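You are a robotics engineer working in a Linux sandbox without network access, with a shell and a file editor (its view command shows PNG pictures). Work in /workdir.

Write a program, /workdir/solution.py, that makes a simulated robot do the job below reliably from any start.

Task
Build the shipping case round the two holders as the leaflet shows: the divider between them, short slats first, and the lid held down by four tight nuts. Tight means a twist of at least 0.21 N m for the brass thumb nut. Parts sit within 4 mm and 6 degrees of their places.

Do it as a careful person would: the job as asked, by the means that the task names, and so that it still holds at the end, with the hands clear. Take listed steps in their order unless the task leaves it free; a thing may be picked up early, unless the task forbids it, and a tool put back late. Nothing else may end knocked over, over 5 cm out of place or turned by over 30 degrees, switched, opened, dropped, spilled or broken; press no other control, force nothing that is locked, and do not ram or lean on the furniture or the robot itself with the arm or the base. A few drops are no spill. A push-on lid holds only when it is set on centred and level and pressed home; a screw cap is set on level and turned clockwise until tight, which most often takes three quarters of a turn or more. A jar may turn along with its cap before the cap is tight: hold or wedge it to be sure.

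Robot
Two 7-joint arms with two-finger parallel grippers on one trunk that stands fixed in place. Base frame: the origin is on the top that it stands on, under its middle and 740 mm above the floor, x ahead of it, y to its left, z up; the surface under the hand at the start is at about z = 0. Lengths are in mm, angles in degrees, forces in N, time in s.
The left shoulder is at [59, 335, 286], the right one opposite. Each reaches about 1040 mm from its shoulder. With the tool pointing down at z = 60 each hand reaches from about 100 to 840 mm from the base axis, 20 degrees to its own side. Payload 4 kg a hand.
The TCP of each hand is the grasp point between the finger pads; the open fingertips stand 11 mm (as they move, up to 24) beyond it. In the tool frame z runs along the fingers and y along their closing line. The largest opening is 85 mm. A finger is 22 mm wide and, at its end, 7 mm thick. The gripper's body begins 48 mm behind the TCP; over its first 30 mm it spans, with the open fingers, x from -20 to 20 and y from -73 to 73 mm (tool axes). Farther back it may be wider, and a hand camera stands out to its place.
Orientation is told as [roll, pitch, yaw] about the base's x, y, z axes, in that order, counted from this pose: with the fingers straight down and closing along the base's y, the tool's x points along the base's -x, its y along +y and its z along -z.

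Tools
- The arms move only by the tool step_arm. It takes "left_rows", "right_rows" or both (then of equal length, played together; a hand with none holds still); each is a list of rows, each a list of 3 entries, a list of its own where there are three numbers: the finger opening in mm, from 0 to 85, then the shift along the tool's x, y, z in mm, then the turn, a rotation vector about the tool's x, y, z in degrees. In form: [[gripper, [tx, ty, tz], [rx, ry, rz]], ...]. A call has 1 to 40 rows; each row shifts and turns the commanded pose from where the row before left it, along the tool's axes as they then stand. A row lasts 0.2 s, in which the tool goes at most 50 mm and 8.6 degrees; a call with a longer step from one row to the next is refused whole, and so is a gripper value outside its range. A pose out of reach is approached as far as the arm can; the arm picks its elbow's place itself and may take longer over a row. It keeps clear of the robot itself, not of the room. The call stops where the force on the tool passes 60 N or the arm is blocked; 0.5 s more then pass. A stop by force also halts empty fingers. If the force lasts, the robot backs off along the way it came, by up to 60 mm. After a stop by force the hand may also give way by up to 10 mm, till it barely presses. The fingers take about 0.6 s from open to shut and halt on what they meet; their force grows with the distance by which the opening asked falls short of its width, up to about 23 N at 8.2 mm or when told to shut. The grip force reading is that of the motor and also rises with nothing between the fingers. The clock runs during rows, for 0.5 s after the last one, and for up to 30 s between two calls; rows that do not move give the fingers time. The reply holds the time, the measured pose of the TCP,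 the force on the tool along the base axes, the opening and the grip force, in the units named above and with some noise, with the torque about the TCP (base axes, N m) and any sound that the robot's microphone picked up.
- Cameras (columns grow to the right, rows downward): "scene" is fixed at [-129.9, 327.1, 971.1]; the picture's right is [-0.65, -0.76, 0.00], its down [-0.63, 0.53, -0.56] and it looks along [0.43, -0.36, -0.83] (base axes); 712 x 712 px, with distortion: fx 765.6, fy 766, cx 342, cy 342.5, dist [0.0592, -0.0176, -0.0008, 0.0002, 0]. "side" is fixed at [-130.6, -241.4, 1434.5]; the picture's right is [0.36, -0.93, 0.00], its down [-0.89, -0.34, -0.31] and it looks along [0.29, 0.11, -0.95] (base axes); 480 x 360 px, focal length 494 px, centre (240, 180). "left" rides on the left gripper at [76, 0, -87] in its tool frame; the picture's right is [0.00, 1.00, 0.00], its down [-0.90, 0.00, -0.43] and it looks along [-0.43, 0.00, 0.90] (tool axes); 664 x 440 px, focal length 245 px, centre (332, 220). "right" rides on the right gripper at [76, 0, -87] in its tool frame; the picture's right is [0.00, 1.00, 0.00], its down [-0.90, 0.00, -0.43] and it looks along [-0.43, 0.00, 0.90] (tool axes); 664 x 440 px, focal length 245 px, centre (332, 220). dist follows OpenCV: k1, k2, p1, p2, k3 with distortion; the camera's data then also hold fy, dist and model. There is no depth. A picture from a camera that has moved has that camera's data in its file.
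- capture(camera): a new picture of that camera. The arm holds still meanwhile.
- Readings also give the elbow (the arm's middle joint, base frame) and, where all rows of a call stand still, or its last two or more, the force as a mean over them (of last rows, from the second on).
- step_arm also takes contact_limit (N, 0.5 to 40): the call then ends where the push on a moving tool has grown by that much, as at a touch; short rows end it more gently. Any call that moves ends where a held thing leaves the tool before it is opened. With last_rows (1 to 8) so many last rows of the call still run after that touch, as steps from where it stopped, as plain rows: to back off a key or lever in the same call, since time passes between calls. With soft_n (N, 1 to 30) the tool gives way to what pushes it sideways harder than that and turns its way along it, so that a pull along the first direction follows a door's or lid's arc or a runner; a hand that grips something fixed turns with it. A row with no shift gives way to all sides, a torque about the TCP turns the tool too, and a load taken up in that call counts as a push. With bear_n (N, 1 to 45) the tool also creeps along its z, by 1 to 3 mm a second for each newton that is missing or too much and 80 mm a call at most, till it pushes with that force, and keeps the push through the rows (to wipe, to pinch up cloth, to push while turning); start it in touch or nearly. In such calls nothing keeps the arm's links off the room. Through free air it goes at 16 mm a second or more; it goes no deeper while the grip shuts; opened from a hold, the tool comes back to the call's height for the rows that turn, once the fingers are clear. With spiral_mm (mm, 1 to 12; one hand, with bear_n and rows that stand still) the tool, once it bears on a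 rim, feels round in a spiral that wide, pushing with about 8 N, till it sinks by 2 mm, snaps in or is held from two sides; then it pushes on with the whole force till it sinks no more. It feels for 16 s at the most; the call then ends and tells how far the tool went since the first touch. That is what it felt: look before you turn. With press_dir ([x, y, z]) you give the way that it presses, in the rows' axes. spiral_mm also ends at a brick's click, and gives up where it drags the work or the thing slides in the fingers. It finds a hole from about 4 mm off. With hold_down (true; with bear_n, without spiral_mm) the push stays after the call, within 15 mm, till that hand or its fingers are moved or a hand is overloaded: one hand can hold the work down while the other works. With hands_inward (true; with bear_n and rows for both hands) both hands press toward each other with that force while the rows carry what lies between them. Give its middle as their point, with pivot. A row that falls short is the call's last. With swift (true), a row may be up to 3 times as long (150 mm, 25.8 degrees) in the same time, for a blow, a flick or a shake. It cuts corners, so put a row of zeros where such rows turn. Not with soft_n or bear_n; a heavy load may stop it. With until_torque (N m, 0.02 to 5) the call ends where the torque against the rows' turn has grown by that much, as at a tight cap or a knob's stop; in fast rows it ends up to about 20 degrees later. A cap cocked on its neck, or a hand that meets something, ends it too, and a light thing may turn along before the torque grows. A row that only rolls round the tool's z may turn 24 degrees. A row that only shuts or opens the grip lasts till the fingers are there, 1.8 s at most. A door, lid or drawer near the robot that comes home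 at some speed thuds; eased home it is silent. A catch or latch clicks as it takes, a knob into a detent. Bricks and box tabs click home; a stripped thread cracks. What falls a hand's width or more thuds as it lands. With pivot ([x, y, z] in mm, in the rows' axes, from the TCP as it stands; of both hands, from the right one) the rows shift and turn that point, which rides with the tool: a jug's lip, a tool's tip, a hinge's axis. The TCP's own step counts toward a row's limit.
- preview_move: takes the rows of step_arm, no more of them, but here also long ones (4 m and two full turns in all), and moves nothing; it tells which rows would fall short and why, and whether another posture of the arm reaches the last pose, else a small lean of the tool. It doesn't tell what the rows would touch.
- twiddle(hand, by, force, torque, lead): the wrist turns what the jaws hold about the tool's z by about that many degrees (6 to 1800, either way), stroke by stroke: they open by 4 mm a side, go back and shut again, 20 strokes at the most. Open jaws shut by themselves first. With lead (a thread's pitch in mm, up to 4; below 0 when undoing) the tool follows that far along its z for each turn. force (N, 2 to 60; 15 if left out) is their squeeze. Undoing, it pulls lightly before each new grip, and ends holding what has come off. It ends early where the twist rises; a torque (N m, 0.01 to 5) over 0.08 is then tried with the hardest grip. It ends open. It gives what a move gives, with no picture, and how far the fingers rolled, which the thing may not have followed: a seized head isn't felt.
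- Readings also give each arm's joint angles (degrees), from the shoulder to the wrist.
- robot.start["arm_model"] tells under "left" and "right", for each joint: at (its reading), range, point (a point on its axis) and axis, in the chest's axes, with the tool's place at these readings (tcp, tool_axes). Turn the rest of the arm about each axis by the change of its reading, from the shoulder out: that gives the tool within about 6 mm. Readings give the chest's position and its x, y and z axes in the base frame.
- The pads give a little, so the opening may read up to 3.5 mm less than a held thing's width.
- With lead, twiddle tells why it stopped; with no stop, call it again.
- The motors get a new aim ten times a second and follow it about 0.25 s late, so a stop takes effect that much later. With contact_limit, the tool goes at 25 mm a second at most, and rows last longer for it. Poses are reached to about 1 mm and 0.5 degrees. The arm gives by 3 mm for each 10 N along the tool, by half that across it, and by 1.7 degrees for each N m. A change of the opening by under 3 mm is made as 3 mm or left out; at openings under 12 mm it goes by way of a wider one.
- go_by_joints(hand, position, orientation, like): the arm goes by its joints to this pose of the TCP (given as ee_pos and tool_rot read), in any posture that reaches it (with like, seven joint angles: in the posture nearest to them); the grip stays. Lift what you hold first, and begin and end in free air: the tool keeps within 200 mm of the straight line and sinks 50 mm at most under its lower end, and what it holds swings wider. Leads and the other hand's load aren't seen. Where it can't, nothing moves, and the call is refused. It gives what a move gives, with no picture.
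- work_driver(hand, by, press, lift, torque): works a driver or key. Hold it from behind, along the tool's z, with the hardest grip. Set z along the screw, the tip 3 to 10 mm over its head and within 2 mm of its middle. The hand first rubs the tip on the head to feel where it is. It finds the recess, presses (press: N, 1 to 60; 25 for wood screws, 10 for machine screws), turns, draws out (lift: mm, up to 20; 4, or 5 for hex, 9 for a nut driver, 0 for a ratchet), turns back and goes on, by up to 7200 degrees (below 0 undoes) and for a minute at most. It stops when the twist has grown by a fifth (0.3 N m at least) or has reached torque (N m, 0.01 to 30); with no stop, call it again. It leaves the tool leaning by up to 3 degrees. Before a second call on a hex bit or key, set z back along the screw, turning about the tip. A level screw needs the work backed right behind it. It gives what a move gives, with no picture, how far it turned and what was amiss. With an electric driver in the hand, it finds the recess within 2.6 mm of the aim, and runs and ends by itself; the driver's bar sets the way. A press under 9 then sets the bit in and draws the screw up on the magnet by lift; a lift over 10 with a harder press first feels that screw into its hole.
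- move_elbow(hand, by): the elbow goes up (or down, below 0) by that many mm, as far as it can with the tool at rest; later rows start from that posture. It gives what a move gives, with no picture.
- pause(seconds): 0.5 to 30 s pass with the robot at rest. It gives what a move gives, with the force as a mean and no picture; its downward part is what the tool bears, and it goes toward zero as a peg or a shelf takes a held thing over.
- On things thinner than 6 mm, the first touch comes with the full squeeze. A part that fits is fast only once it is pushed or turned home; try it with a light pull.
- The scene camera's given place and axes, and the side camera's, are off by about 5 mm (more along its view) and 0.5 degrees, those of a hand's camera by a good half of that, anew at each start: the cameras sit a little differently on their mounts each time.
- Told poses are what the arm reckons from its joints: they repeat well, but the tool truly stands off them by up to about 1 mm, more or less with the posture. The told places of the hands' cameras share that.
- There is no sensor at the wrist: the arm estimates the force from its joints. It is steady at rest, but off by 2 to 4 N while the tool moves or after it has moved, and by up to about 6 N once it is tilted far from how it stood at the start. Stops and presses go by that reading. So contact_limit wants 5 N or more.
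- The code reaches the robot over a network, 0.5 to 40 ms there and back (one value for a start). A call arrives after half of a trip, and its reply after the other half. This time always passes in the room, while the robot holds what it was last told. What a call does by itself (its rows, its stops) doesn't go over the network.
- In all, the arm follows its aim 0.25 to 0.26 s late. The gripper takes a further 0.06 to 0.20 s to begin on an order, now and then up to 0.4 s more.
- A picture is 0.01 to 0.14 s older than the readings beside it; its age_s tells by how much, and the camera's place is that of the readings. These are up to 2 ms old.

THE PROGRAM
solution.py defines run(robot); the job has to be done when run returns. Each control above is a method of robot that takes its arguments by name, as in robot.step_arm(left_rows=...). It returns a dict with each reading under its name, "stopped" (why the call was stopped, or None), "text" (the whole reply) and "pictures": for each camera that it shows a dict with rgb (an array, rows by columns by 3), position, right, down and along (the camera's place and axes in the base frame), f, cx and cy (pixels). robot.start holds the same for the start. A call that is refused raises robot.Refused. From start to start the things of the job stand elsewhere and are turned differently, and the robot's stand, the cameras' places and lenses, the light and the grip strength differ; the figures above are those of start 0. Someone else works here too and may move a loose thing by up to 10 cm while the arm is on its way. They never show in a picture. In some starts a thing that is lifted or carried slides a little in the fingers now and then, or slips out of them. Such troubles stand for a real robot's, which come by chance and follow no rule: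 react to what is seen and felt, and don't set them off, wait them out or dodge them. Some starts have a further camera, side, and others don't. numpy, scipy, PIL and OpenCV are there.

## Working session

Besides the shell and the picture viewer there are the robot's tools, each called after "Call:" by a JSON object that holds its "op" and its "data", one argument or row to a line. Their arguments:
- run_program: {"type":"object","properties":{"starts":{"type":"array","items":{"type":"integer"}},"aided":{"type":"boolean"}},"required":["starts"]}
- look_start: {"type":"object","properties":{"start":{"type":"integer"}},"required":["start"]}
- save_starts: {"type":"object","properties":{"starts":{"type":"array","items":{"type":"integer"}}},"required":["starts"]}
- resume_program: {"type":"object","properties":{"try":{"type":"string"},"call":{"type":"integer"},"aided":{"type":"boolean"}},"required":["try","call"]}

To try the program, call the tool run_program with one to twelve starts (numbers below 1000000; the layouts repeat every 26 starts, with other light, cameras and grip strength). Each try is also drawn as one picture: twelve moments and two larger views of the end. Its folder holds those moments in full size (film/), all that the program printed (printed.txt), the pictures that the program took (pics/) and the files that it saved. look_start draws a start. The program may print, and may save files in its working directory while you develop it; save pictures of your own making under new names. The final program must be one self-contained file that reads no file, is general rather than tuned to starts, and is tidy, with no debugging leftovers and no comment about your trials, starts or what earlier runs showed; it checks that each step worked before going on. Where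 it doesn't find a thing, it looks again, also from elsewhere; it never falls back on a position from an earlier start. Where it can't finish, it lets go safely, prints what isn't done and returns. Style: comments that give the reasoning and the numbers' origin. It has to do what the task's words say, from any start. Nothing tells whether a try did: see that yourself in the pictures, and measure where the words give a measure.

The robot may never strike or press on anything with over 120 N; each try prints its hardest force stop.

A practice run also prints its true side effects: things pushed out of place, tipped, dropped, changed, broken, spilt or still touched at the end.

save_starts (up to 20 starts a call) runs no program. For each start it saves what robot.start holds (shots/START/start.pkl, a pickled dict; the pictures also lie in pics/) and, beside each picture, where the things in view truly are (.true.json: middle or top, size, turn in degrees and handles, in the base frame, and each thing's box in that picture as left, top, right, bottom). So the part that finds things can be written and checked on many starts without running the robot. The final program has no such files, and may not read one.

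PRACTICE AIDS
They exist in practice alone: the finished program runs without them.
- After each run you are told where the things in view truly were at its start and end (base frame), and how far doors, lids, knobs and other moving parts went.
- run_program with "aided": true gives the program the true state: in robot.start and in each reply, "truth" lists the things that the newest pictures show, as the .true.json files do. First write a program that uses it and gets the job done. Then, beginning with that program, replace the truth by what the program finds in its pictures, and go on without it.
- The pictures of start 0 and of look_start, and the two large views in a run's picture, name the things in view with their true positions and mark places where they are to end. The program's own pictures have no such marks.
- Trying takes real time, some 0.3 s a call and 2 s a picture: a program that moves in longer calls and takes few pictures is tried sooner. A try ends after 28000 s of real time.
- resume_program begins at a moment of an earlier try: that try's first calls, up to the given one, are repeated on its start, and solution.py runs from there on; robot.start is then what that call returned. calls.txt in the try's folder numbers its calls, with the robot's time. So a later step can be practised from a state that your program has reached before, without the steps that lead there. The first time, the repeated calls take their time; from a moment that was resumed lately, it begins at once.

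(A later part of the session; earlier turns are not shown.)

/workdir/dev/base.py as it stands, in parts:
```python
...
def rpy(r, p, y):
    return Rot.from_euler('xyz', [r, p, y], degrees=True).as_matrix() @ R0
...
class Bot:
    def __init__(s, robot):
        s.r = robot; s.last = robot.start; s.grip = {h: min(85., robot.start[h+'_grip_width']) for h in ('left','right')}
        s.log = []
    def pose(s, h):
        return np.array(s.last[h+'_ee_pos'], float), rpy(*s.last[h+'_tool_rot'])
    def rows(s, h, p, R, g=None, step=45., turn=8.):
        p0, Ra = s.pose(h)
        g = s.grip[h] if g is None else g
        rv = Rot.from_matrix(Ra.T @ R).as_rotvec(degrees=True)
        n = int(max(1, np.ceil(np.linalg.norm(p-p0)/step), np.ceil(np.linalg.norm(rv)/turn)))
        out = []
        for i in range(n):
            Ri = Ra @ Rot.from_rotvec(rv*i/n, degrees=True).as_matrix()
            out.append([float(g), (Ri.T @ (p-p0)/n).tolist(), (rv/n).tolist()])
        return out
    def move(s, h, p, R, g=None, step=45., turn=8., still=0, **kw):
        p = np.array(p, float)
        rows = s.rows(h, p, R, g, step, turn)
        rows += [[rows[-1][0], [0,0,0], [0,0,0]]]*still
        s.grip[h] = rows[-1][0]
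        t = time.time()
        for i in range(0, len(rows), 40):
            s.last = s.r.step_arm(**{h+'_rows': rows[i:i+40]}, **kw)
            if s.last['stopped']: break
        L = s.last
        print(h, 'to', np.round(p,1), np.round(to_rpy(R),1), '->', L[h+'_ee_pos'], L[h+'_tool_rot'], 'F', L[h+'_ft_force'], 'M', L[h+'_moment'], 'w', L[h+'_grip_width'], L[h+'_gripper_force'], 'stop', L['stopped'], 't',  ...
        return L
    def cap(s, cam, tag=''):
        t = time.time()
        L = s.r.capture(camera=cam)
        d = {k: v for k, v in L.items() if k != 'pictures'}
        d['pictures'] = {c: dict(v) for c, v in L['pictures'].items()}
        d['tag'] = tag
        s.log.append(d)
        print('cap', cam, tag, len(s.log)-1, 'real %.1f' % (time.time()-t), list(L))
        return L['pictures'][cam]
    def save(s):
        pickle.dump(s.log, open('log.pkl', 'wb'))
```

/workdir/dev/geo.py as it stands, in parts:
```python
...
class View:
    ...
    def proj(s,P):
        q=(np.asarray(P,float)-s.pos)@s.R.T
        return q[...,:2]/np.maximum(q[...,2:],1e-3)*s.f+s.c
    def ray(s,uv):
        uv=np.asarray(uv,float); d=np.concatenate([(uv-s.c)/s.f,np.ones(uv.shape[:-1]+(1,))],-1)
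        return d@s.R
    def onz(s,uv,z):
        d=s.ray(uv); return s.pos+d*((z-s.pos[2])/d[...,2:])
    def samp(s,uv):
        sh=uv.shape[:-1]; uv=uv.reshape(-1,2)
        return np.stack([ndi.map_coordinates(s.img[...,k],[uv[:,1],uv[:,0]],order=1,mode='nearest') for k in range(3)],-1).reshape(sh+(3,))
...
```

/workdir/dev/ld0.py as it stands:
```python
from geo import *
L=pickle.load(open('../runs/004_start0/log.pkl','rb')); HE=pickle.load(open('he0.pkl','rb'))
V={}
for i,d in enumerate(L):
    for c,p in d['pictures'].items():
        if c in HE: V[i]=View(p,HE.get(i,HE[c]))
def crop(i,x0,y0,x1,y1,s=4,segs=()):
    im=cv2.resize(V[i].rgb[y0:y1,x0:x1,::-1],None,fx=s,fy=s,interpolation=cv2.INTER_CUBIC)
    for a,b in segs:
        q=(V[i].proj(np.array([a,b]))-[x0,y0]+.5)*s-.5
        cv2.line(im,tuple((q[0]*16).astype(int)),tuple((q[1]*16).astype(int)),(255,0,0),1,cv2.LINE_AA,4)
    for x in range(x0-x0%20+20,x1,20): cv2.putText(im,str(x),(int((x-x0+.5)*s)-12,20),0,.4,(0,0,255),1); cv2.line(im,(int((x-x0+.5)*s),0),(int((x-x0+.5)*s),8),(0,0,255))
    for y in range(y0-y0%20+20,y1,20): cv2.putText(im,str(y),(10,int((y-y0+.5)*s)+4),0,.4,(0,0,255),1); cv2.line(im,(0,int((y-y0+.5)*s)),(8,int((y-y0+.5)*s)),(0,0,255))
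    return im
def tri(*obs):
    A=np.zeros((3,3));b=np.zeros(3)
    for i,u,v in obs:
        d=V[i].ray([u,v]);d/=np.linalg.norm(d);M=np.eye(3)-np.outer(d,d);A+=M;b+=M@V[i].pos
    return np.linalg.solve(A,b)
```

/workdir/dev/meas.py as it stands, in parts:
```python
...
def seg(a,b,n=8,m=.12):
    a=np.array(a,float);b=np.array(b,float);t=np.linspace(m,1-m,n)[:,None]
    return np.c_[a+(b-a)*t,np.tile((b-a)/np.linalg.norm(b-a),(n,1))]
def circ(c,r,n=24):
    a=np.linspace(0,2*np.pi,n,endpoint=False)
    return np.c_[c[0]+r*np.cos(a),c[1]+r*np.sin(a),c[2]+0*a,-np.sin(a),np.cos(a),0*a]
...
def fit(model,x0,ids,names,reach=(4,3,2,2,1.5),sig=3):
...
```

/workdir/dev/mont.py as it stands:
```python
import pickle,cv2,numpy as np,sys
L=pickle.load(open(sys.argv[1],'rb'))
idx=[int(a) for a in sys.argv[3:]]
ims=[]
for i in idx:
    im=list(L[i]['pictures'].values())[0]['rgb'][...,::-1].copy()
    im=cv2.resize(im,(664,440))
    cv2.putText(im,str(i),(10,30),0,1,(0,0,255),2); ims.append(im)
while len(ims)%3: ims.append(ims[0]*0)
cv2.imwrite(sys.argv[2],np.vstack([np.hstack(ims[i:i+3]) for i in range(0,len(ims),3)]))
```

View /workdir/tmp/a.jpg

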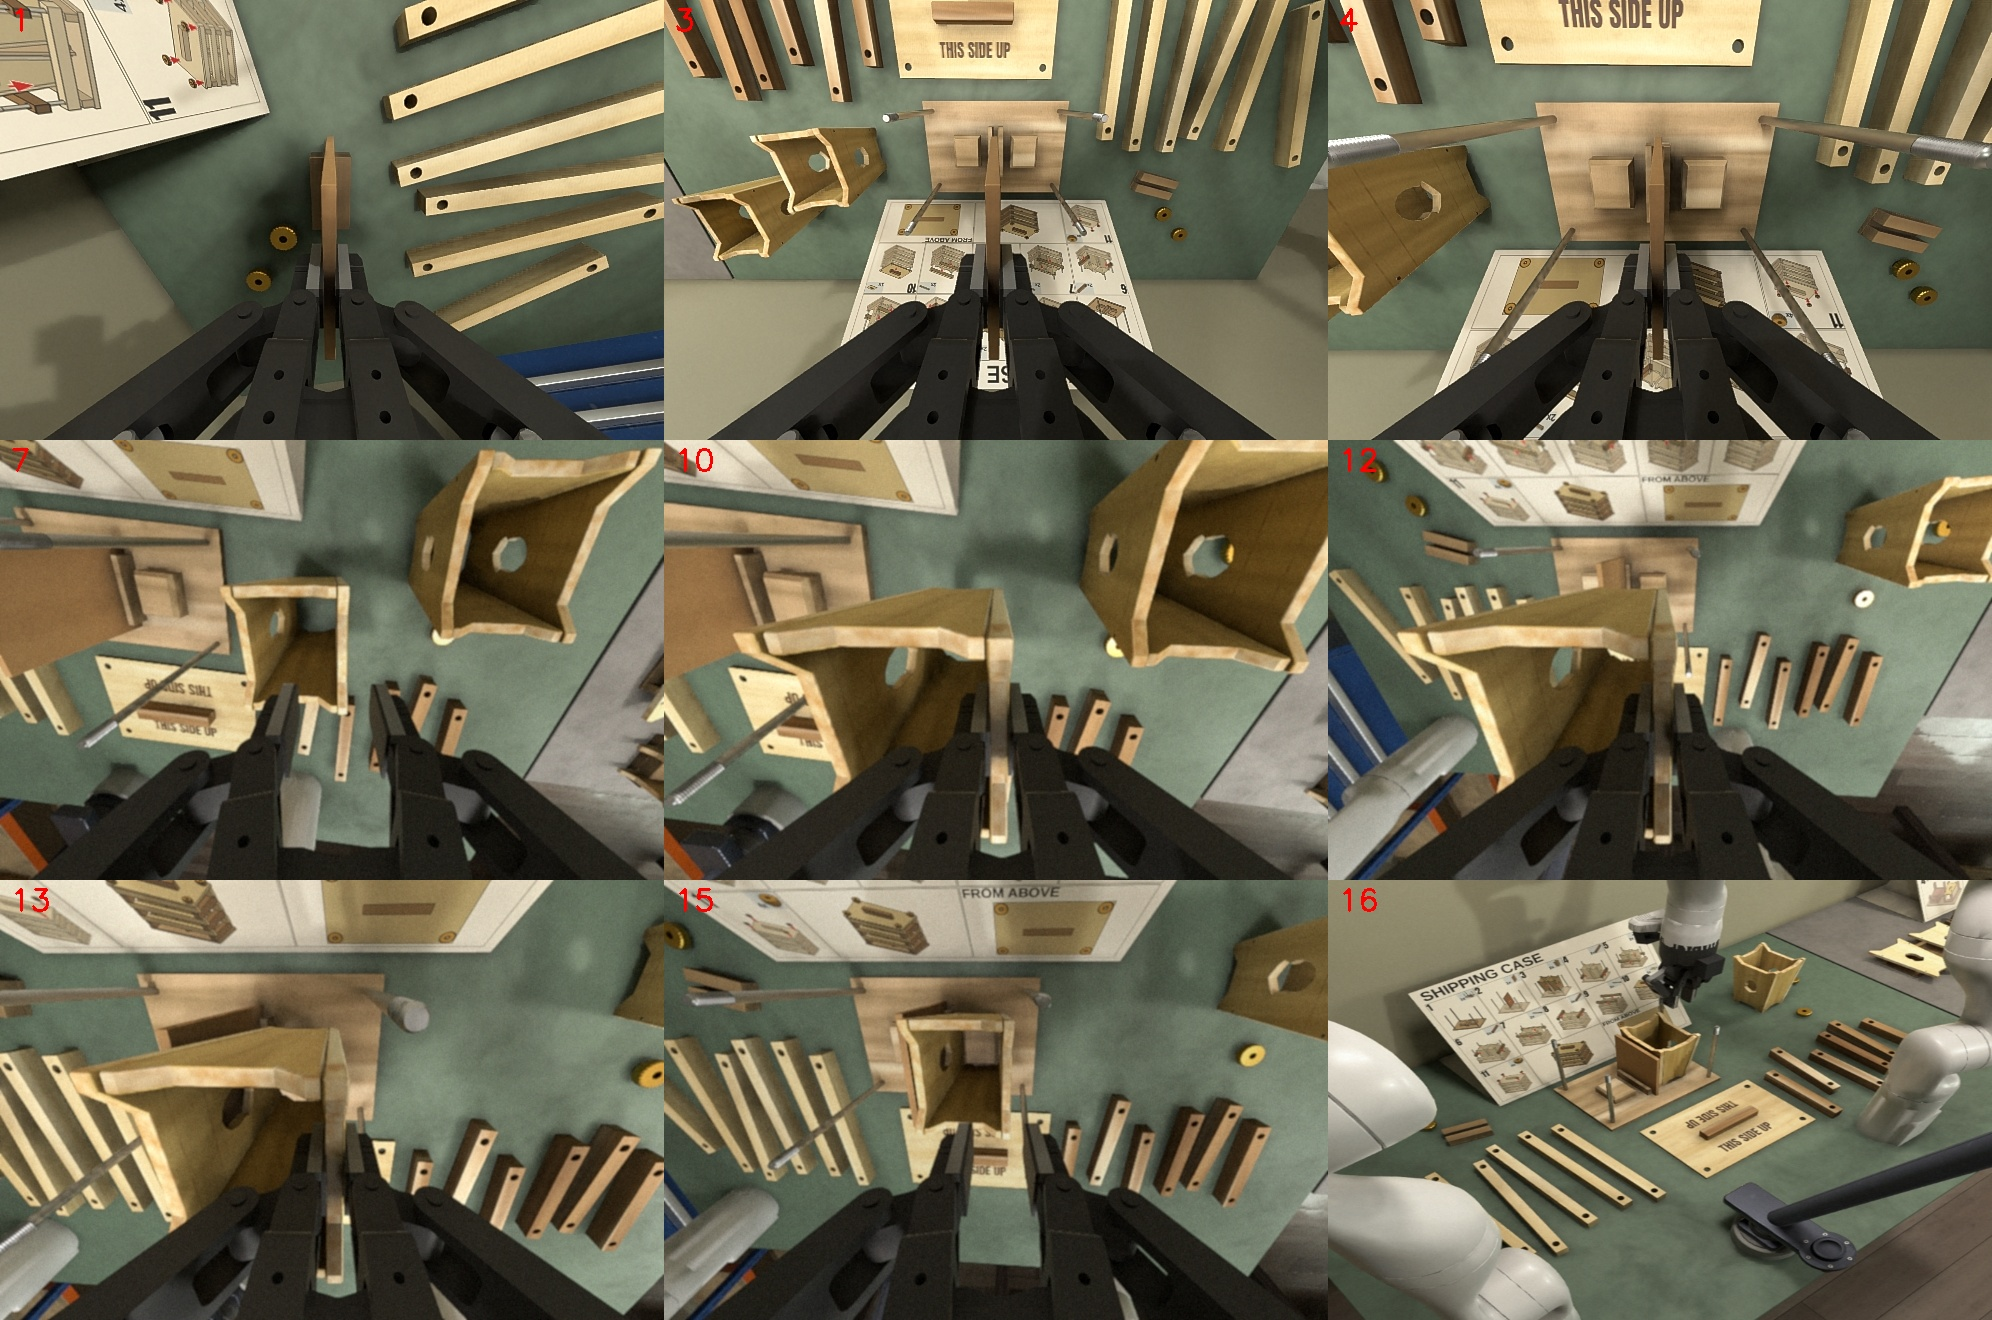

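```bash
cd /workdir/dev && python3 -c "
from geo import *
L=pickle.load(open('../runs/005_start0/log.pkl','rb')); HE=pickle.load(open('he0.pkl','rb'))
v=View(L[4]['pictures']['left'],HE['left'])
out=[]
for c in ([343,-7],[343,-213]):
    c=np.array(c,float); d=c-v.pos[:2]; d/=np.linalg.norm(d); n=np.array([-d[1],d[0]])
    Z,S=np.meshgrid(np.arange(165,205,.05),np.arange(-7,7,.05))
    P=np.dstack([c[0]+n[0]*S-d[0]*np.sqrt(np.clip(16-S**2,0,None)),c[1]+n[1]*S-d[1]*np.sqrt(np.clip(16-S**2,0,None)),Z])
    im=v.samp(v.proj(P)); out.append(im[...,::-1].astype(np.uint8))
    pr=im[100:180,300:600].mean((0,2)); pr-=ndi.gaussian_filter1d(pr,20); F=abs(np.fft.rfft(pr*np.hanning(300),8192)); fr=np.fft.rfftfreq(8192,.05); print(1/fr[F.argmax()])
cv2.imwrite('../tmp/a.jpg',np.vstack(out))
"
cd /workdir; python3 - <<'EOF'
s=open('dev/base.py').read()
s=s.replace("""        s.log = []
""","""        s.log = []; s.cmd = {h: s.pose(h) for h in ('left','right')}
""").replace("p0, Ra = s.pose(h)","p0, Ra = s.cmd[h]").replace("""        L = s.last
        print(h, 'to'""","""        L = s.last
        if L['stopped']:
            p0 = s.cmd[h][0]; d = (p-p0)/np.linalg.norm(p-p0); s.cmd[h] = (p0+d*(d@(s.pose(h)[0]-p0)), R)
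        else: s.cmd[h] = (p, R)
        print(h, 'to'""").replace("'stop', L['stopped']","'stop', (L['stopped'] or '')[:70], [l for l in L['text'].split('\\n') if 'sound' in l or 'heard' in l or 'thud' in l]").replace(", 'real %.1f' % (time.time()-t), list(L.get('pictures', {})))",")").replace(", 'real %.1f' % (time.time()-t), list(L))",")")
open('dev/base.py','w').write(s)
EOF
cat dev/base.py > solution.py; cat >> solution.py <<'EOF'

def Rz(a): return Rot.from_euler('z',a,degrees=True).as_matrix()
def Rx(a): return Rot.from_euler('x',a,degrees=True).as_matrix()
def run(robot):
    b = Bot(robot)
    def via(h,p,yaws,R):
        for y in yaws: b.move(h,b.cmd[h][0],rpy(0,0,y))
        b.move(h,p,R)
    h='right'
    # second holder
    b.move(h,[405,-300,300],rpy(0,0,-170),g=35)
    a=np.radians(4.6); c=np.array([484,-476,0])+np.array([-np.sin(a),np.cos(a),0])*35
    R=rpy(0,0,4.6-180)@Rx(-3.8)
    b.move(h, c+[0,0,230], R, g=35)
    b.move(h, c+[0,0,140], R, step=15)
    b.move(h, c+[0,0,140], R, g=0)
    b.move(h, c+[0,0,360], R)
    R=rpy(0,0,-180)@Rx(-3.8); c=np.array([405,-110+47+35,0])
    b.move(h, c+[0,0,360], R)
    b.move(h, c+[0,0,185], R)
    b.move(h, c+[0,0,145], R, step=5, contact_limit=8)
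    b.move(h, b.cmd[h][0], R, g=25)
    b.move(h, c+[0,0,260], R); b.cap(h)
    b.move(h, [400,-300,280], rpy(0,0,-90))
    b.move(h, [400,-300,280], rpy(0,0,-10))
    S=[(191,-341.6,314.4,-352.7),(143.3,-291.5,267.3,-293.3),(141.1,-404.5,265,-399.8),(173.8,-457,297.8,-456.1),(189.1,-494.1,312.9,-500.4),(157.5,-560.7,281,-551.7)]
    Lg=[(165.2,60.6,370.8,72.4),(182.9,107.3,388.5,121.2),(184.2,167.9,390.1,177.9),(164.6,232.4,369.8,213.6),(182.7,270.4,388.7,281.2),(222.7,324.8,414.9,399.1)]
    def slat(h,s,tilt,tgt,yaw,last):
        c=np.array([(s[0]+s[2])/2,(s[1]+s[3])/2,0]); a=np.degrees(np.arctan2(s[3]-s[1],s[2]-s[0]))
        R=rpy(0,tilt,a); tip=R[:,2]*23.5
        g=c+[0,0,15]-tip
        b.move(h,g*[1,1,0]+[0,0,280],R,g=36)
        b.move(h,g+[0,0,60],R); b.cap(h,'pre')
        b.move(h,g,R,step=15)
        b.move(h,g,R,g=0)
        b.move(h,g+[0,0,250],R)
        R=rpy(0,tilt,yaw); tip=R[:,2]*23.5; g=np.array([*tgt,15])-tip
        b.move(h,g+[0,0,250],R)
        b.move(h,g+[0,0,206],R,step=20); b.cap(h,'hover')
        b.move(h,g+[0,0,165 if not last else 120],R,step=5,contact_limit=7); b.cap(h,'in')
        b.move(h,b.cmd[h][0],R,g=30,still=2); print(b.last['text'].split('\n')[-3:])
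        b.move(h,g+[0,0,250],R); b.cap(h,'after')
    for k in range(3):
        for j in range(2): slat('right',S[2*k+j],25,(405,-110+(103 if j==0 else -103)),0,k==2)
        b.move('right',[400,-400,300],rpy(0,0,-20))
        b.move('left',[400,250,300],rpy(0,0,20))
        for j in range(2): slat('left',Lg[2*k+j],10,(405+(62 if j==0 else -62),-110),90,k==2)
        b.move('left',[400,350,300],rpy(0,0,40))
        b.cap('scene')
        b.save()
EOF
```

```text
1.208259587020649
1.204705882352941
```

View /workdir/tmp/a.jpg

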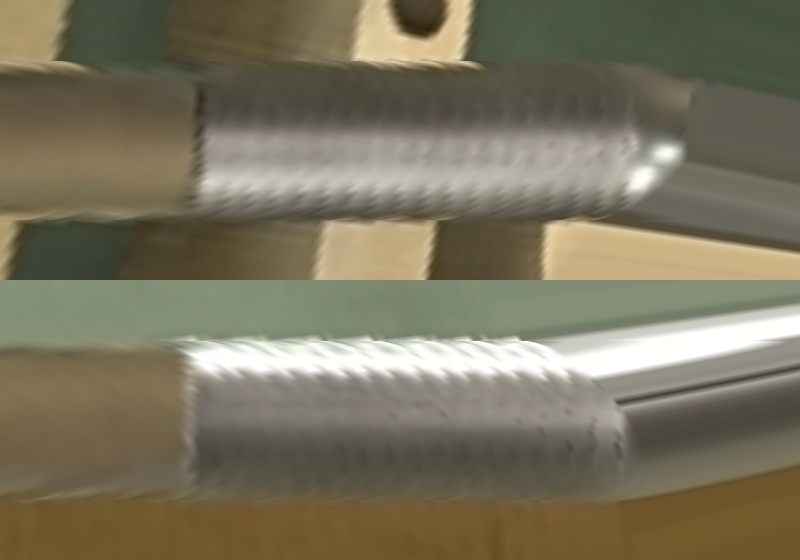

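Call:
{"op": "resume_program", "data": {
  "try": "005_start0",
  "call": 60
}}

```text
start 0: the program crashed; ended at 272 s after 169 calls; force stops 0; side effects: cr long4 is still touched; picture: runs/006_start0/film.png
truly, at the start (base frame, mm): case floor middle [405.0, -110.0, 99.0], turned -90.0 degrees; short slat middle [205.0, -292.0, 14.0], turned -1.0 degrees; short slat middle [253.0, -347.0, 14.0], turned -5.0 degrees; long slat middle [268.0, 67.0, 14.0], turned 3.0 degrees; long slat middle [286.0, 114.0, 14.0], turned 4.0 degrees; short slat middle [203.0, -402.0, 14.0], turned 2.0 degrees; short slat middle [236.0, -457.0, 14.0], turned 0.0 degrees; long slat middle [287.0, 173.0, 14.0], turned 3.0 degrees; long slat middle [267.0, 223.0, 14.0], turned -5.0 degrees; short slat middle [251.0, -497.0, 14.0], turned -3.0 degrees; short slat middle [219.0, -556.0, 14.0], turned 4.0 degrees; long slat middle [286.0, 276.0, 14.0], turned 3.0 degrees; long slat middle [319.0, 362.0, 14.0], turned 21.0 degrees; waxed holder middle [407.0, -343.0, 79.0], turned -84.0 degrees; waxed holder middle [484.0, -476.0, 79.0], turned -85.0 degrees; card divider middle [467.0, 181.0, 76.0], turned -104.0 degrees
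truly, at the end (base frame, mm): case floor middle [403.0, -110.0, 99.0], turned -90.0 degrees; short slat middle [401.0, -213.0, 26.0], turned -1.0 degrees; short slat middle [404.0, -8.0, 26.0], turned 0.0 degrees; long slat middle [458.0, -111.0, 184.0], turned 93.0 degrees; long slat middle [394.0, -109.0, 171.0], turned 92.0 degrees; short slat middle [505.0, -35.0, 75.0], turned 180.0 degrees; short slat middle [442.0, -184.0, 199.0], turned -25.0 degrees; long slat middle [494.0, -148.0, 16.0], turned 90.0 degrees; long slat middle [423.0, 2.0, 118.0], turned 60.0 degrees; short slat middle [312.0, -188.0, 14.0], turned -91.0 degrees; short slat middle [409.0, -215.0, 217.0], turned -1.0 degrees; long slat middle [291.0, 261.0, 14.0], turned 3.0 degrees; long slat middle [319.0, 362.0, 14.0], turned 21.0 degrees; waxed holder middle [403.0, -157.0, 91.0], turned -90.0 degrees; waxed holder middle [403.0, -64.0, 91.0], turned -90.0 degrees; card divider middle [403.0, -110.0, 82.0], turned 180.0 degrees
63.0 q [-21.7, 47.9, -75.0, 76.8, 26.2, 104.3, 128.9]
cap right after 42
right to [ 400. -400.  300.] [  0.   0. -20.] -> [398.4, -399.7, 300.0] [0.2, 0.3, -20.5] F [1.1, -0.6, 2.0] M [0.1, 0.15, -0.06] w 30.1 0.1 stop  [] t 264.5 q [-70.9, 32.1, -91.4, 99.4, 32.0, 82.9, 134.2]
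left to [400. 250. 300.] [ 0.  0. 20.] -> [401.6, 246.0, 291.5] [-1.8, -0.1, 20.7] F [-1.3, -0.9, -0.6] M [0.15, -0.24, -0.06] w 29.4 0.0 stop  [] t 266.4 q [1.8, 7.2, -12.0, 102.1, 0.0, 69.9, 145.7]
left to [289.8 276.  280. ] [-0. 10.  3.] -> [291.0, 269.6, 269.0] [-1.7, 9.4, 3.4] F [-1.6, -0.5, 0.4] M [0.12, -0.17, -0.03] w 36.5 0.1 stop  [] t 268.3 q [-2.3, 0.3, -11.7, 114.6, -3.8, 73.9, 168.4]
left to [289.8 276.   98.1] [-0. 10.  3.] -> [292.9, 264.4, 87.2] [-1.7, 9.5, 3.4] F [-1.0, 0.0, -0.7] M [-0.02, -0.1, 0.02] w 36.5 0.1 stop  [] t 269.8 q [-1.0, 22.7, -14.4, 132.8, 2.2, 33.9, 161.7]
cap left pre 43
left to [289.8 276.   38.1] [-0. 10.  3.] -> [294.7, 262.9, 28.8] [-1.5, 9.3, 3.5] F [-0.3, -0.3, 2.5] M [0.0, -0.18, 0.12] w 42.9 4.2 stop  [] t 271.2 q [-0.7, 33.6, -15.4, 135.4, 12.5, 20.9, 151.5]
solution.py:39: RuntimeWarning: invalid value encountered in divide
  p0 = s.cmd[h][0]; d = (p-p0)/np.linalg.norm(p-p0); s.cmd[h] = (p0+d*(d@(s.pose(h)[0]-p0)), R)
left to [289.8 276.   38.1] [-0. 10.  3.] -> [293.8, 262.1, 27.8] [-1.6, 9.4, 3.0] F [0.0, 0.4, -0.6] M [0.03, 0.04, -0.05] w 17.9 22.9 stop stopped in row 1 (left hand): the held thing left the tool; the comman [] t 272.1 q [-0.6, 33.8, -15.5, 135.4, 12.6, 20.9, 151.8]
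Traceback (most recent call last):
  File "solution.py", line 100, in run
    for j in range(2): slat('left',Lg[2*k+j],10,(405+(62 if j==0 else -62),-110),90,k==2)
                       ~~~~^^^^^^^^^^^^^^^^^^^^^^^^^^^^^^^^^^^^^^^^^^^^^^^^^^^^^^^^^^^^^^
  File "solution.py", line 89, in slat
    b.move(h,g+[0,0,250],R)
    ~~~~~~^^^^^^^^^^^^^^^^^
  File "solution.py", line 35, in move
    s.last = s.r.step_arm(**{h+'_rows': rows[i:i+40]}, **kw)
             ~~~~~~~~~~~~^^^^^^^^^^^^^^^^^^^^^^^^^^^^^^^^^^^
Refused: NaN is not a number from -1500 to 1500
```

```bash
cd /workdir && grep -vE "^(cap)" runs/006_start0/printed.txt | sed -E 's/ M \[[^]]*\]//; s/ q \[.*//; s/ +/ /g' | cut -c1-230 | sed -n '13,58p'
```

```text
right to [ 262.6 -348. 280. ] [ 0. 25. -5.1] -> [262.4, -347.0, 279.0] [0.2, 24.7, -5.5] F [0.5, -1.0, 3.4] w 35.8 0.1 stop [] t 87.3
right to [ 262.6 -348. 96.3] [ 0. 25. -5.1] -> [262.0, -346.7, 96.1] [0.3, 25.1, -5.3] F [-0.1, -1.0, 3.3] w 35.8 0.0 stop [] t 89.6
right to [ 262.6 -348. 36.3] [ 0. 25. -5.1] -> [261.4, -346.1, 35.7] [0.4, 25.2, -5.2] F [0.5, 0.0, 2.8] w 35.8 0.1 stop [] t 91.0
right to [ 262.6 -348. 36.3] [ 0. 25. -5.1] -> [261.5, -346.1, 35.8] [0.3, 25.2, -5.3] F [0.4, -0.2, 2.5] w 17.9 22.6 stop [] t 92.1
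right to [ 262.6 -348. 286.3] [ 0. 25. -5.1] -> [261.8, -347.1, 286.5] [0.3, 25.2, -5.2] F [1.1, -0.2, 1.8] w 17.9 22.7 stop [] t 93.9
right to [414.9 -7. 286.3] [ 0. 25. 0.] -> [415.4, -5.9, 286.2] [0.0, 25.2, -0.2] F [1.1, -2.5, 1.9] w 17.9 23.2 stop [] t 96.3
right to [414.9 -7. 242.3] [ 0. 25. 0.] -> [416.5, -6.8, 242.3] [0.1, 25.2, -0.3] F [0.9, -0.3, 2.5] w 17.9 23.1 stop [] t 97.4
right to [414.9 -7. 201.3] [ 0. 25. 0.] -> [416.1, -6.7, 234.4] [0.1, 25.2, -0.2] F [0.4, -0.8, 3.1] w 17.9 23.0 stop stopped in row 4 (right hand): the force on the tool changed by as muc [] t 98.8
right to [414.9 -7. 234.4] [ 0. 25. 0.] -> [416.1, -6.7, 234.4] [0.0, 25.2, -0.2] F [0.2, -0.4, 2.5] w 30.1 0.1 stop [] t 100.1
["right joints allow a turn about the tool's z of: [330.0, -80.0]", 'chest position: [-0.0, -0.1, 285.9]', 'chest axes: [[1.0, 0.0, 0.0], [0.0, 1.0, 0.0], [0.0, 0.0, 1.0]]']
right to [414.9 -7. 286.3] [ 0. 25. 0.] -> [416.0, -6.1, 286.9] [0.1, 25.1, -0.2] F [0.6, -1.9, 2.5] w 30.1 0.0 stop [] t 101.2
right to [ 215.2 -292.5 280. ] [-0. 25. -0.8] -> [215.0, -291.3, 279.6] [0.4, 25.0, -0.8] F [1.2, -2.0, 1.3] w 35.8 0.2 stop [] t 103.3
right to [ 215.2 -292.5 96.3] [-0. 25. -0.8] -> [214.0, -291.0, 95.8] [0.1, 25.4, -0.7] F [-0.6, -1.3, 3.9] w 35.8 0.0 stop [] t 104.8
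right to [ 215.2 -292.5 36.3] [-0. 25. -0.8] -> [213.9, -291.1, 36.1] [0.1, 25.3, -0.8] F [-1.0, -1.0, 2.5] w 35.8 0.0 stop [] t 106.2
right to [ 215.2 -292.5 36.3] [-0. 25. -0.8] -> [213.9, -291.1, 36.1] [0.1, 25.3, -0.8] F [-1.0, -1.1, 2.3] w 17.9 22.6 stop [] t 107.3
right to [ 215.2 -292.5 286.3] [-0. 25. -0.8] -> [215.0, -291.7, 286.5] [0.0, 25.3, -0.8] F [-0.1, -0.7, 2.7] w 17.9 22.6 stop [] t 109.2
right to [ 414.9 -213. 286.3] [ 0. 25. 0.] -> [415.0, -212.6, 285.3] [0.3, 25.2, -0.2] F [1.5, -2.8, 1.6] w 17.9 23.2 stop [] t 110.7
right to [ 414.9 -213. 242.3] [ 0. 25. 0.] -> [415.9, -212.6, 241.9] [0.3, 25.2, -0.3] F [0.8, -2.4, 1.6] w 17.9 22.6 stop [] t 111.8
right to [ 414.9 -213. 201.3] [ 0. 25. 0.] -> [414.6, -212.5, 201.5] [0.3, 25.2, -0.3] F [1.1, -1.4, 4.0] w 17.9 23.0 stop [] t 114.2
right to [ 414.9 -213. 201.3] [ 0. 25. 0.] -> [414.6, -212.5, 201.5] [0.3, 25.2, -0.3] F [1.0, -1.4, 4.5] w 30.1 0.1 stop ['heard: thud'] t 115.5
['chest position: [-0.0, -0.1, 285.9]', 'chest axes: [[1.0, 0.0, 0.0], [0.0, 1.0, 0.0], [0.0, 0.0, 1.0]]', 'heard: thud']
right to [ 414.9 -213. 286.3] [ 0. 25. 0.] -> [415.2, -212.7, 286.4] [0.4, 25.1, -0.2] F [0.0, -1.4, 1.7] w 30.1 0.1 stop [] t 116.6
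right to [ 400. -400. 300.] [ 0. 0. -20.] -> [399.1, -399.7, 299.5] [0.4, 0.0, -20.2] F [0.4, -0.7, 2.4] w 30.1 0.0 stop [] t 118.1
left to [400. 250. 300.] [ 0. 0. 20.] -> [400.2, 249.7, 300.0] [-0.1, -0.1, 20.0] F [-1.8, 0.1, -1.7] w 30.1 0.1 stop [] t 119.8
left to [272.1 66.7 280. ] [ 0. 10. 3.3] -> [272.2, 67.5, 280.7] [0.0, 10.0, 3.3] F [-1.1, 0.3, -0.9] w 35.8 0.1 stop [] t 122.1
left to [272.1 66.7 98.1] [ 0. 10. 3.3] -> [272.6, 66.8, 98.8] [0.0, 10.0, 3.3] F [-0.1, 0.4, -0.7] w 35.8 0.0 stop [] t 123.8
left to [272.1 66.7 38.1] [ 0. 10. 3.3] -> [272.3, 67.0, 38.4] [0.0, 10.0, 3.3] F [-1.8, -0.5, -1.4] w 35.8 0.1 stop [] t 125.1
left to [272.1 66.7 38.1] [ 0. 10. 3.3] -> [271.5, 66.3, 38.5] [0.0, 10.0, 3.3] F [-1.5, -0.1, -0.8] w 17.9 22.3 stop [] t 127.0
left to [272.1 66.7 288.1] [ 0. 10. 3.3] -> [271.6, 67.0, 289.0] [0.0, 10.0, 3.3] F [-1.3, -0.9, -1.6] w 17.9 22.7 stop [] t 128.7
left to [ 467. -105.9 288.1] [-0. 10. 90.] -> [467.2, -107.0, 288.8] [0.2, 10.1, 90.2] F [-0.4, -0.3, -1.5] w 17.9 23.1 stop [] t 131.4
left to [ 467. -105.9 244.1] [-0. 10. 90.] -> [467.0, -108.2, 247.6] [-0.1, 10.2, 89.9] F [-1.0, -3.0, 3.7] w 17.9 22.5 stop [] t 132.6
left to [ 467. -105.9 203.1] [-0. 10. 90.] -> [466.8, -109.5, 242.4] [-0.4, 10.7, 89.7] F [0.2, 0.5, 0.7] w 17.9 22.7 stop stopped in row 4 (left hand): the force on the tool changed by as much [] t 133.8
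left to [ 467. -105.9 242.4] [-0. 10. 90.] -> [466.8, -109.5, 242.4] [-0.4, 10.7, 89.7] F [0.4, 0.2, -0.9] w 30.1 0.1 stop [] t 135.2
["left joints allow a turn about the tool's z of: [160.0, -250.0]", 'chest position: [-0.0, -0.1, 285.9]', 'chest axes: [[1.0, 0.0, 0.0], [0.0, 1.0, 0.0], [0.0, 0.0, 1.0]]']
left to [ 467. -105.9 288.1] [-0. 10. 90.] -> [466.5, -108.9, 288.1] [-0.4, 10.7, 89.7] F [-0.2, 0.1, -2.0] w 30.1 0.1 stop [] t 136.1
left to [289.8 114.5 280. ] [ 0. 10. 3.9] -> [289.7, 111.7, 277.3] [-0.6, 9.6, 3.4] F [0.0, 0.1, -0.7] w 35.8 0.1 stop [] t 139.0
left to [289.8 114.5 98.1] [ 0. 10. 3.9] -> [290.6, 110.7, 95.1] [-0.5, 9.8, 3.5] F [-0.8, 0.8, -1.6] w 35.8 0.0 stop [] t 140.6
left to [289.8 114.5 38.1] [ 0. 10. 3.9] -> [291.3, 109.4, 35.3] [-0.5, 9.8, 3.5] F [-1.0, 0.2, -1.2] w 35.8 0.1 stop [] t 142.0
left to [289.8 114.5 38.1] [ 0. 10. 3.9] -> [291.3, 109.4, 35.4] [-0.5, 9.7, 3.5] F [-1.1, 0.0, -1.5] w 17.9 23.0 stop [] t 143.1
left to [289.8 114.5 288.1] [ 0. 10. 3.9] -> [289.1, 112.1, 285.9] [-0.5, 9.8, 3.5] F [-0.2, -0.3, -1.9] w 17.9 22.7 stop [] t 144.8
left to [ 343. -105.9 288.1] [-0. 10. 90.] -> [342.7, -109.3, 287.3] [-0.5, 10.6, 89.6] F [-0.6, -0.6, -0.7] w 17.9 22.5 stop [] t 147.7
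left to [ 343. -105.9 244.1] [-0. 10. 90.] -> [342.6, -110.0, 246.2] [-0.6, 10.5, 89.7] F [-1.1, -0.2, 3.4] w 17.9 22.1 stop [] t 148.8
left to [ 343. -105.9 203.1] [-0. 10. 90.] -> [342.9, -109.7, 245.2] [-0.4, 10.5, 89.6] F [-1.6, -0.7, -0.9] w 17.9 22.5 stop stopped in row 2 (left hand): the force on the tool changed by as much ['heard: thud'] t 149.8
left to [ 343. -105.9 245.2] [-0. 10. 90.] -> [342.9, -109.2, 245.9] [-0.4, 10.6, 89.6] F [-1.9, -0.3, -0.5] w 30.1 0.1 stop [] t 151.2
["left joints allow a turn about the tool's z of: [190.0, -260.0]", 'chest position: [-0.0, -0.1, 285.9]', 'chest axes: [[1.0, 0.0, 0.0], [0.0, 1.0, 0.0], [0.0, 0.0, 1.0]]']
left to [ 343. -105.9 288.1] [-0. 10. 90.] -> [342.0, -109.0, 289.8] [-0.5, 10.6, 89.6] F [-1.2, -0.2, -0.8] w 30.1 0.0 stop [] t 151.9
```

```bash
cd /workdir && python3 dev/mont.py runs/006_start0/log.pkl tmp/a.jpg 1 2 4 9 10 11 13 14 17
```

```text
(no output)
```

View /workdir/tmp/a.jpg

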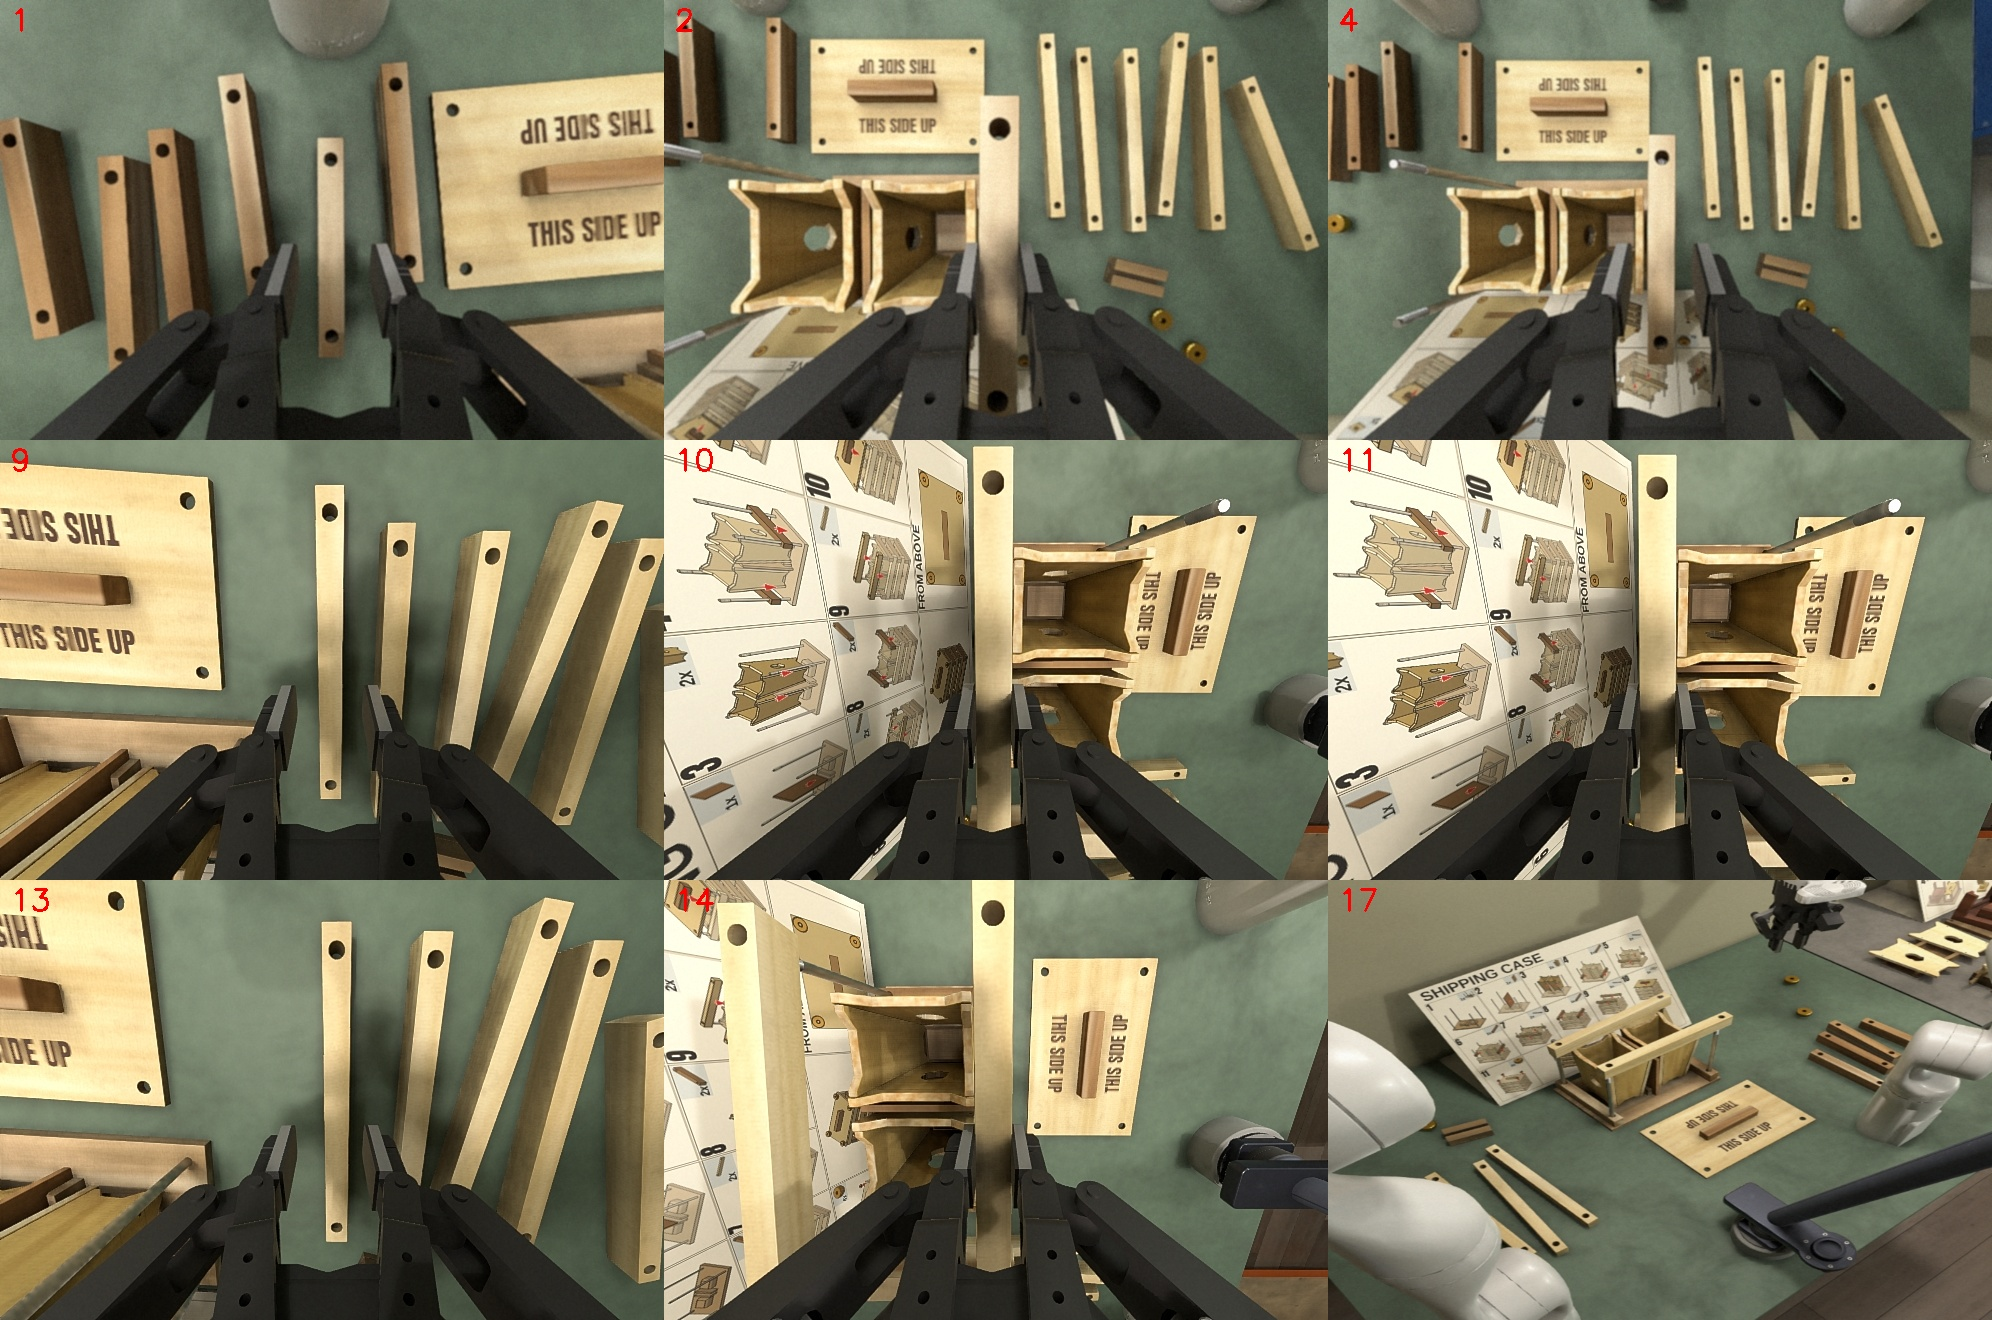

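```bash
cd /workdir/dev && cat > t1.py <<'EOF'
from meas import *
L=pickle.load(open('../runs/006_start0/log.pkl','rb'))
V.clear()
for i,d in enumerate(L):
    for c,p in d['pictures'].items():
        if c in HE: V[i]=View(p,HE[c])
def sl(x,half):
    E=np.vstack([circ([-half+15,0,13.5],5.1),seg([-half,9,13.5],[-20,9,13.5],20),seg([-half,-9,13.5],[-20,-9,13.5],20),seg([-half,-9,13.5],[-half,9,13.5],4),seg([30,9,13.5],[half,9,13.5],8),seg([30,-9,13.5],[half,-9,13.5],8)])
    R=Rot.from_euler('xyz',[0,x[3],x[4]],degrees=True).as_matrix()
    return np.c_[E[:,:3]@R.T+x[:3],E[:,3:]@R.T]
for i,half,x0,u in ((2,77,[405,-7,219.5,0,0],(335,128)),(6,77,[405,-213,219.5,0,0],None),(10,118,[467,-110,219.5,0,90],(329.5,42)),(14,118,[343,-110,219.5,0,90],(329,33))):
    x0=np.array(x0,float)
    print(i,L[i]['tag'],V[i].proj(sl(x0,half)[:24,:3].mean(0)),u)
    fit(lambda x,v:sl(x,half),x0,[i],'x y z pitch yaw',reach=(12,8,4,3,2,2,1.5),sig=20)
EOF
python3 t1.py; grep -E "^left to" ../runs/006_start0/printed.txt | sed -n '7,10p' | cut -c1-330
```

```text
2 hover [332.54171775 122.10105391] (335, 128)
{'x': 406.73, 'y': -6.79, 'z': 216.8, 'pitch': 0.1, 'yaw': -0.83} n 78 med 0.13
6 hover [332.28142397 123.35716323] None
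{'x': 404.36, 'y': -211.96, 'z': 209.28, 'pitch': 5.72, 'yaw': 0.24} n 72 med 0.2
10 hover [328.10420417  36.78446911] (329.5, 42)
{'x': 466.95, 'y': -112.5, 'z': 221.1, 'pitch': -8.81, 'yaw': 89.95} n 75 med 0.15
14 hover [326.43454475  42.04222235] (329, 33)
{'x': 342.53, 'y': -116.5, 'z': 219.46, 'pitch': -5.61, 'yaw': 89.84} n 75 med 0.2
left to [ 467.  -105.9  288.1] [-0. 10. 90.] -> [467.2, -107.0, 288.8] [0.2, 10.1, 90.2] F [-0.4, -0.3, -1.5] M [0.1, -0.07, -0.08] w 17.9 23.1 stop  [] t 131.4 q [41.4, 36.1, -3.4, 60.0, -5.4, 77.1, 46.6]
left to [ 467.  -105.9  244.1] [-0. 10. 90.] -> [467.0, -108.2, 247.6] [-0.1, 10.2, 89.9] F [-1.0, -3.0, 3.7] M [0.01, -0.12, 0.08] w 17.9 22.5 stop  [] t 132.6 q [41.2, 37.1, -3.9, 65.9, -5.2, 70.0, 47.4]
left to [ 467.  -105.9  203.1] [-0. 10. 90.] -> [466.8, -109.5, 242.4] [-0.4, 10.7, 89.7] F [0.2, 0.5, 0.7] M [0.01, 0.03, -0.03] w 17.9 22.7 stop stopped in row 4 (left hand): the force on the tool changed by as much [] t 133.8 q [41.0, 36.9, -4.2, 67.1, -5.2, 68.4, 47.6]
left to [ 467.  -105.9  242.4] [-0. 10. 90.] -> [466.8, -109.5, 242.4] [-0.4, 10.7, 89.7] F [0.4, 0.2, -0.9] M [-0.19, 0.01, -0.04] w 30.1 0.1 stop  [] t 135.2 q [41.0, 36.9, -4.2, 67.1, -5.2, 68.4, 47.6]
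```

```bash
cd /workdir && df -h . | tail -1
cd dev && python3 - <<'EOF'
from ld0 import *
# leaflet corners in start 0
L3=pickle.load(open('../runs/003_start0/log.pkl','rb'))
for i in (0,1,5,6,7): V[100+i]=View(L3[i]['pictures']['right'],HE['right'])
print(V[100].onz([[203,192],[470,191]],1).round(), tri((105,197,375),(106,198,372)).round())
print(V[106].onz([[149,85],[520,85]],1).round())
d=V[106].ray([330,372]); e=V[105].ray([330,375]); 
A=np.array([[d[0],-e[0]],[d[2],-e[2]]]); t=np.linalg.solve(A,(V[105].pos-V[106].pos)[[0,2]]); print(V[106].pos+t[0]*d)
print('wall',V[22].onz([[60,335]],0).round(),V[100].onz([[60,286],[600,286]],0).round())
for st in range(0,26):
    s=pickle.load(open(f'../shots/{st}/start.pkl','rb')); o=[]
    for c in('left','right'):
        im=s['pictures'][c]['rgb'][:250].astype(float); w=(im[...,0]-im[...,1])/(im[...,0]+im[...,1]+1); m=w<-.02
        o.append((round(m.mean(),2),round(np.median(w[m]),3),int(np.median(im[...,1][m]))))
    print(st,*[tuple(map(float,x)) for x in o],end=' | ')
EOF
```

```text
/dev/vda        252G  1.7G   80G   3% /
[[ 502. -320.    1.]
 [ 501.  114.    1.]] [1115. -461.  207.]
[[ 502. -323.    1.]
 [ 503.  107.    1.]]
[ 654.79422501 -113.33576371  265.22204562]
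wall [[ 554. -693.    0.]] [[ 698. -648.    0.]
 [ 699.  421.    0.]]
0 (0.43, -0.053, 90.0) (0.42, -0.052, 115.0) | 1 (0.37, -0.073, 124.0) (0.46, -0.072, 146.0) | 2 (0.34, -0.061, 96.0) (0.4, -0.065, 108.0) | 3 (0.43, -0.05, 89.0) (0.38, -0.102, 110.0) | 4 (0.43, -0.045, 118.0) (0.35, -0.045, 92.0) | 5 (0.47, -0.094, 113.0) (0.41, -0.078, 113.0) | 6 (0.42, -0.056, 91.0) (0.28, -0.031, 150.0) | 7 (0.44, -0.073, 111.0) (0.47, -0.077, 113.0) | 8 (0.39, -0.079, 108.0) (0.33, -0.078, 92.0) | 9 (0.41, -0.062, 108.0) (0.39, -0.042, 89.0) | 10 (0.46, -0.069, 107.0) (0.44, -0.072, 134.0) | 11 (0.46, -0.074, 117.0) (0.4, -0.069, 129.0) | 12 (0.42, -0.05, 115.0) (0.42, -0.062, 115.0) | 13 (0.47, -0.08, 101.0) (0.46, -0.065, 134.0) | 14 (0.39, -0.072, 99.0) (0.4, -0.059, 115.0) | 15 (0.46, -0.043, 77.0) (0.41, -0.055, 117.0) | 16 (0.41, -0.042, 122.0) (0.41, -0.05, 157.0) | 17 (0.34, -0.039, 93.0) (0.41, -0.051, 101.0) | 18 (0.52, -0.061, 72.0) (0.37, -0.075, 122.0) | 19 (0.43, -0.058, 104.0) (0.35, -0.049, 114.0) | 20 (0.47, -0.067, 100.0) (0.33, -0.06, 114.0) | 21 (0.41, -0.052, 100.0) (0.32, -0.076, 99.0) | 22 (0.15, -0.03, 78.0) (0.33, -0.035, 113.0) | 23 (0.35, -0.04, 110.0) (0.28, -0.032, 150.0) | 24 (0.45, -0.073, 113.0) (0.43, -0.081, 117.0) | 25 (0.5, -0.057, 89.0) (0.45, -0.079, 116.0) | 
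```

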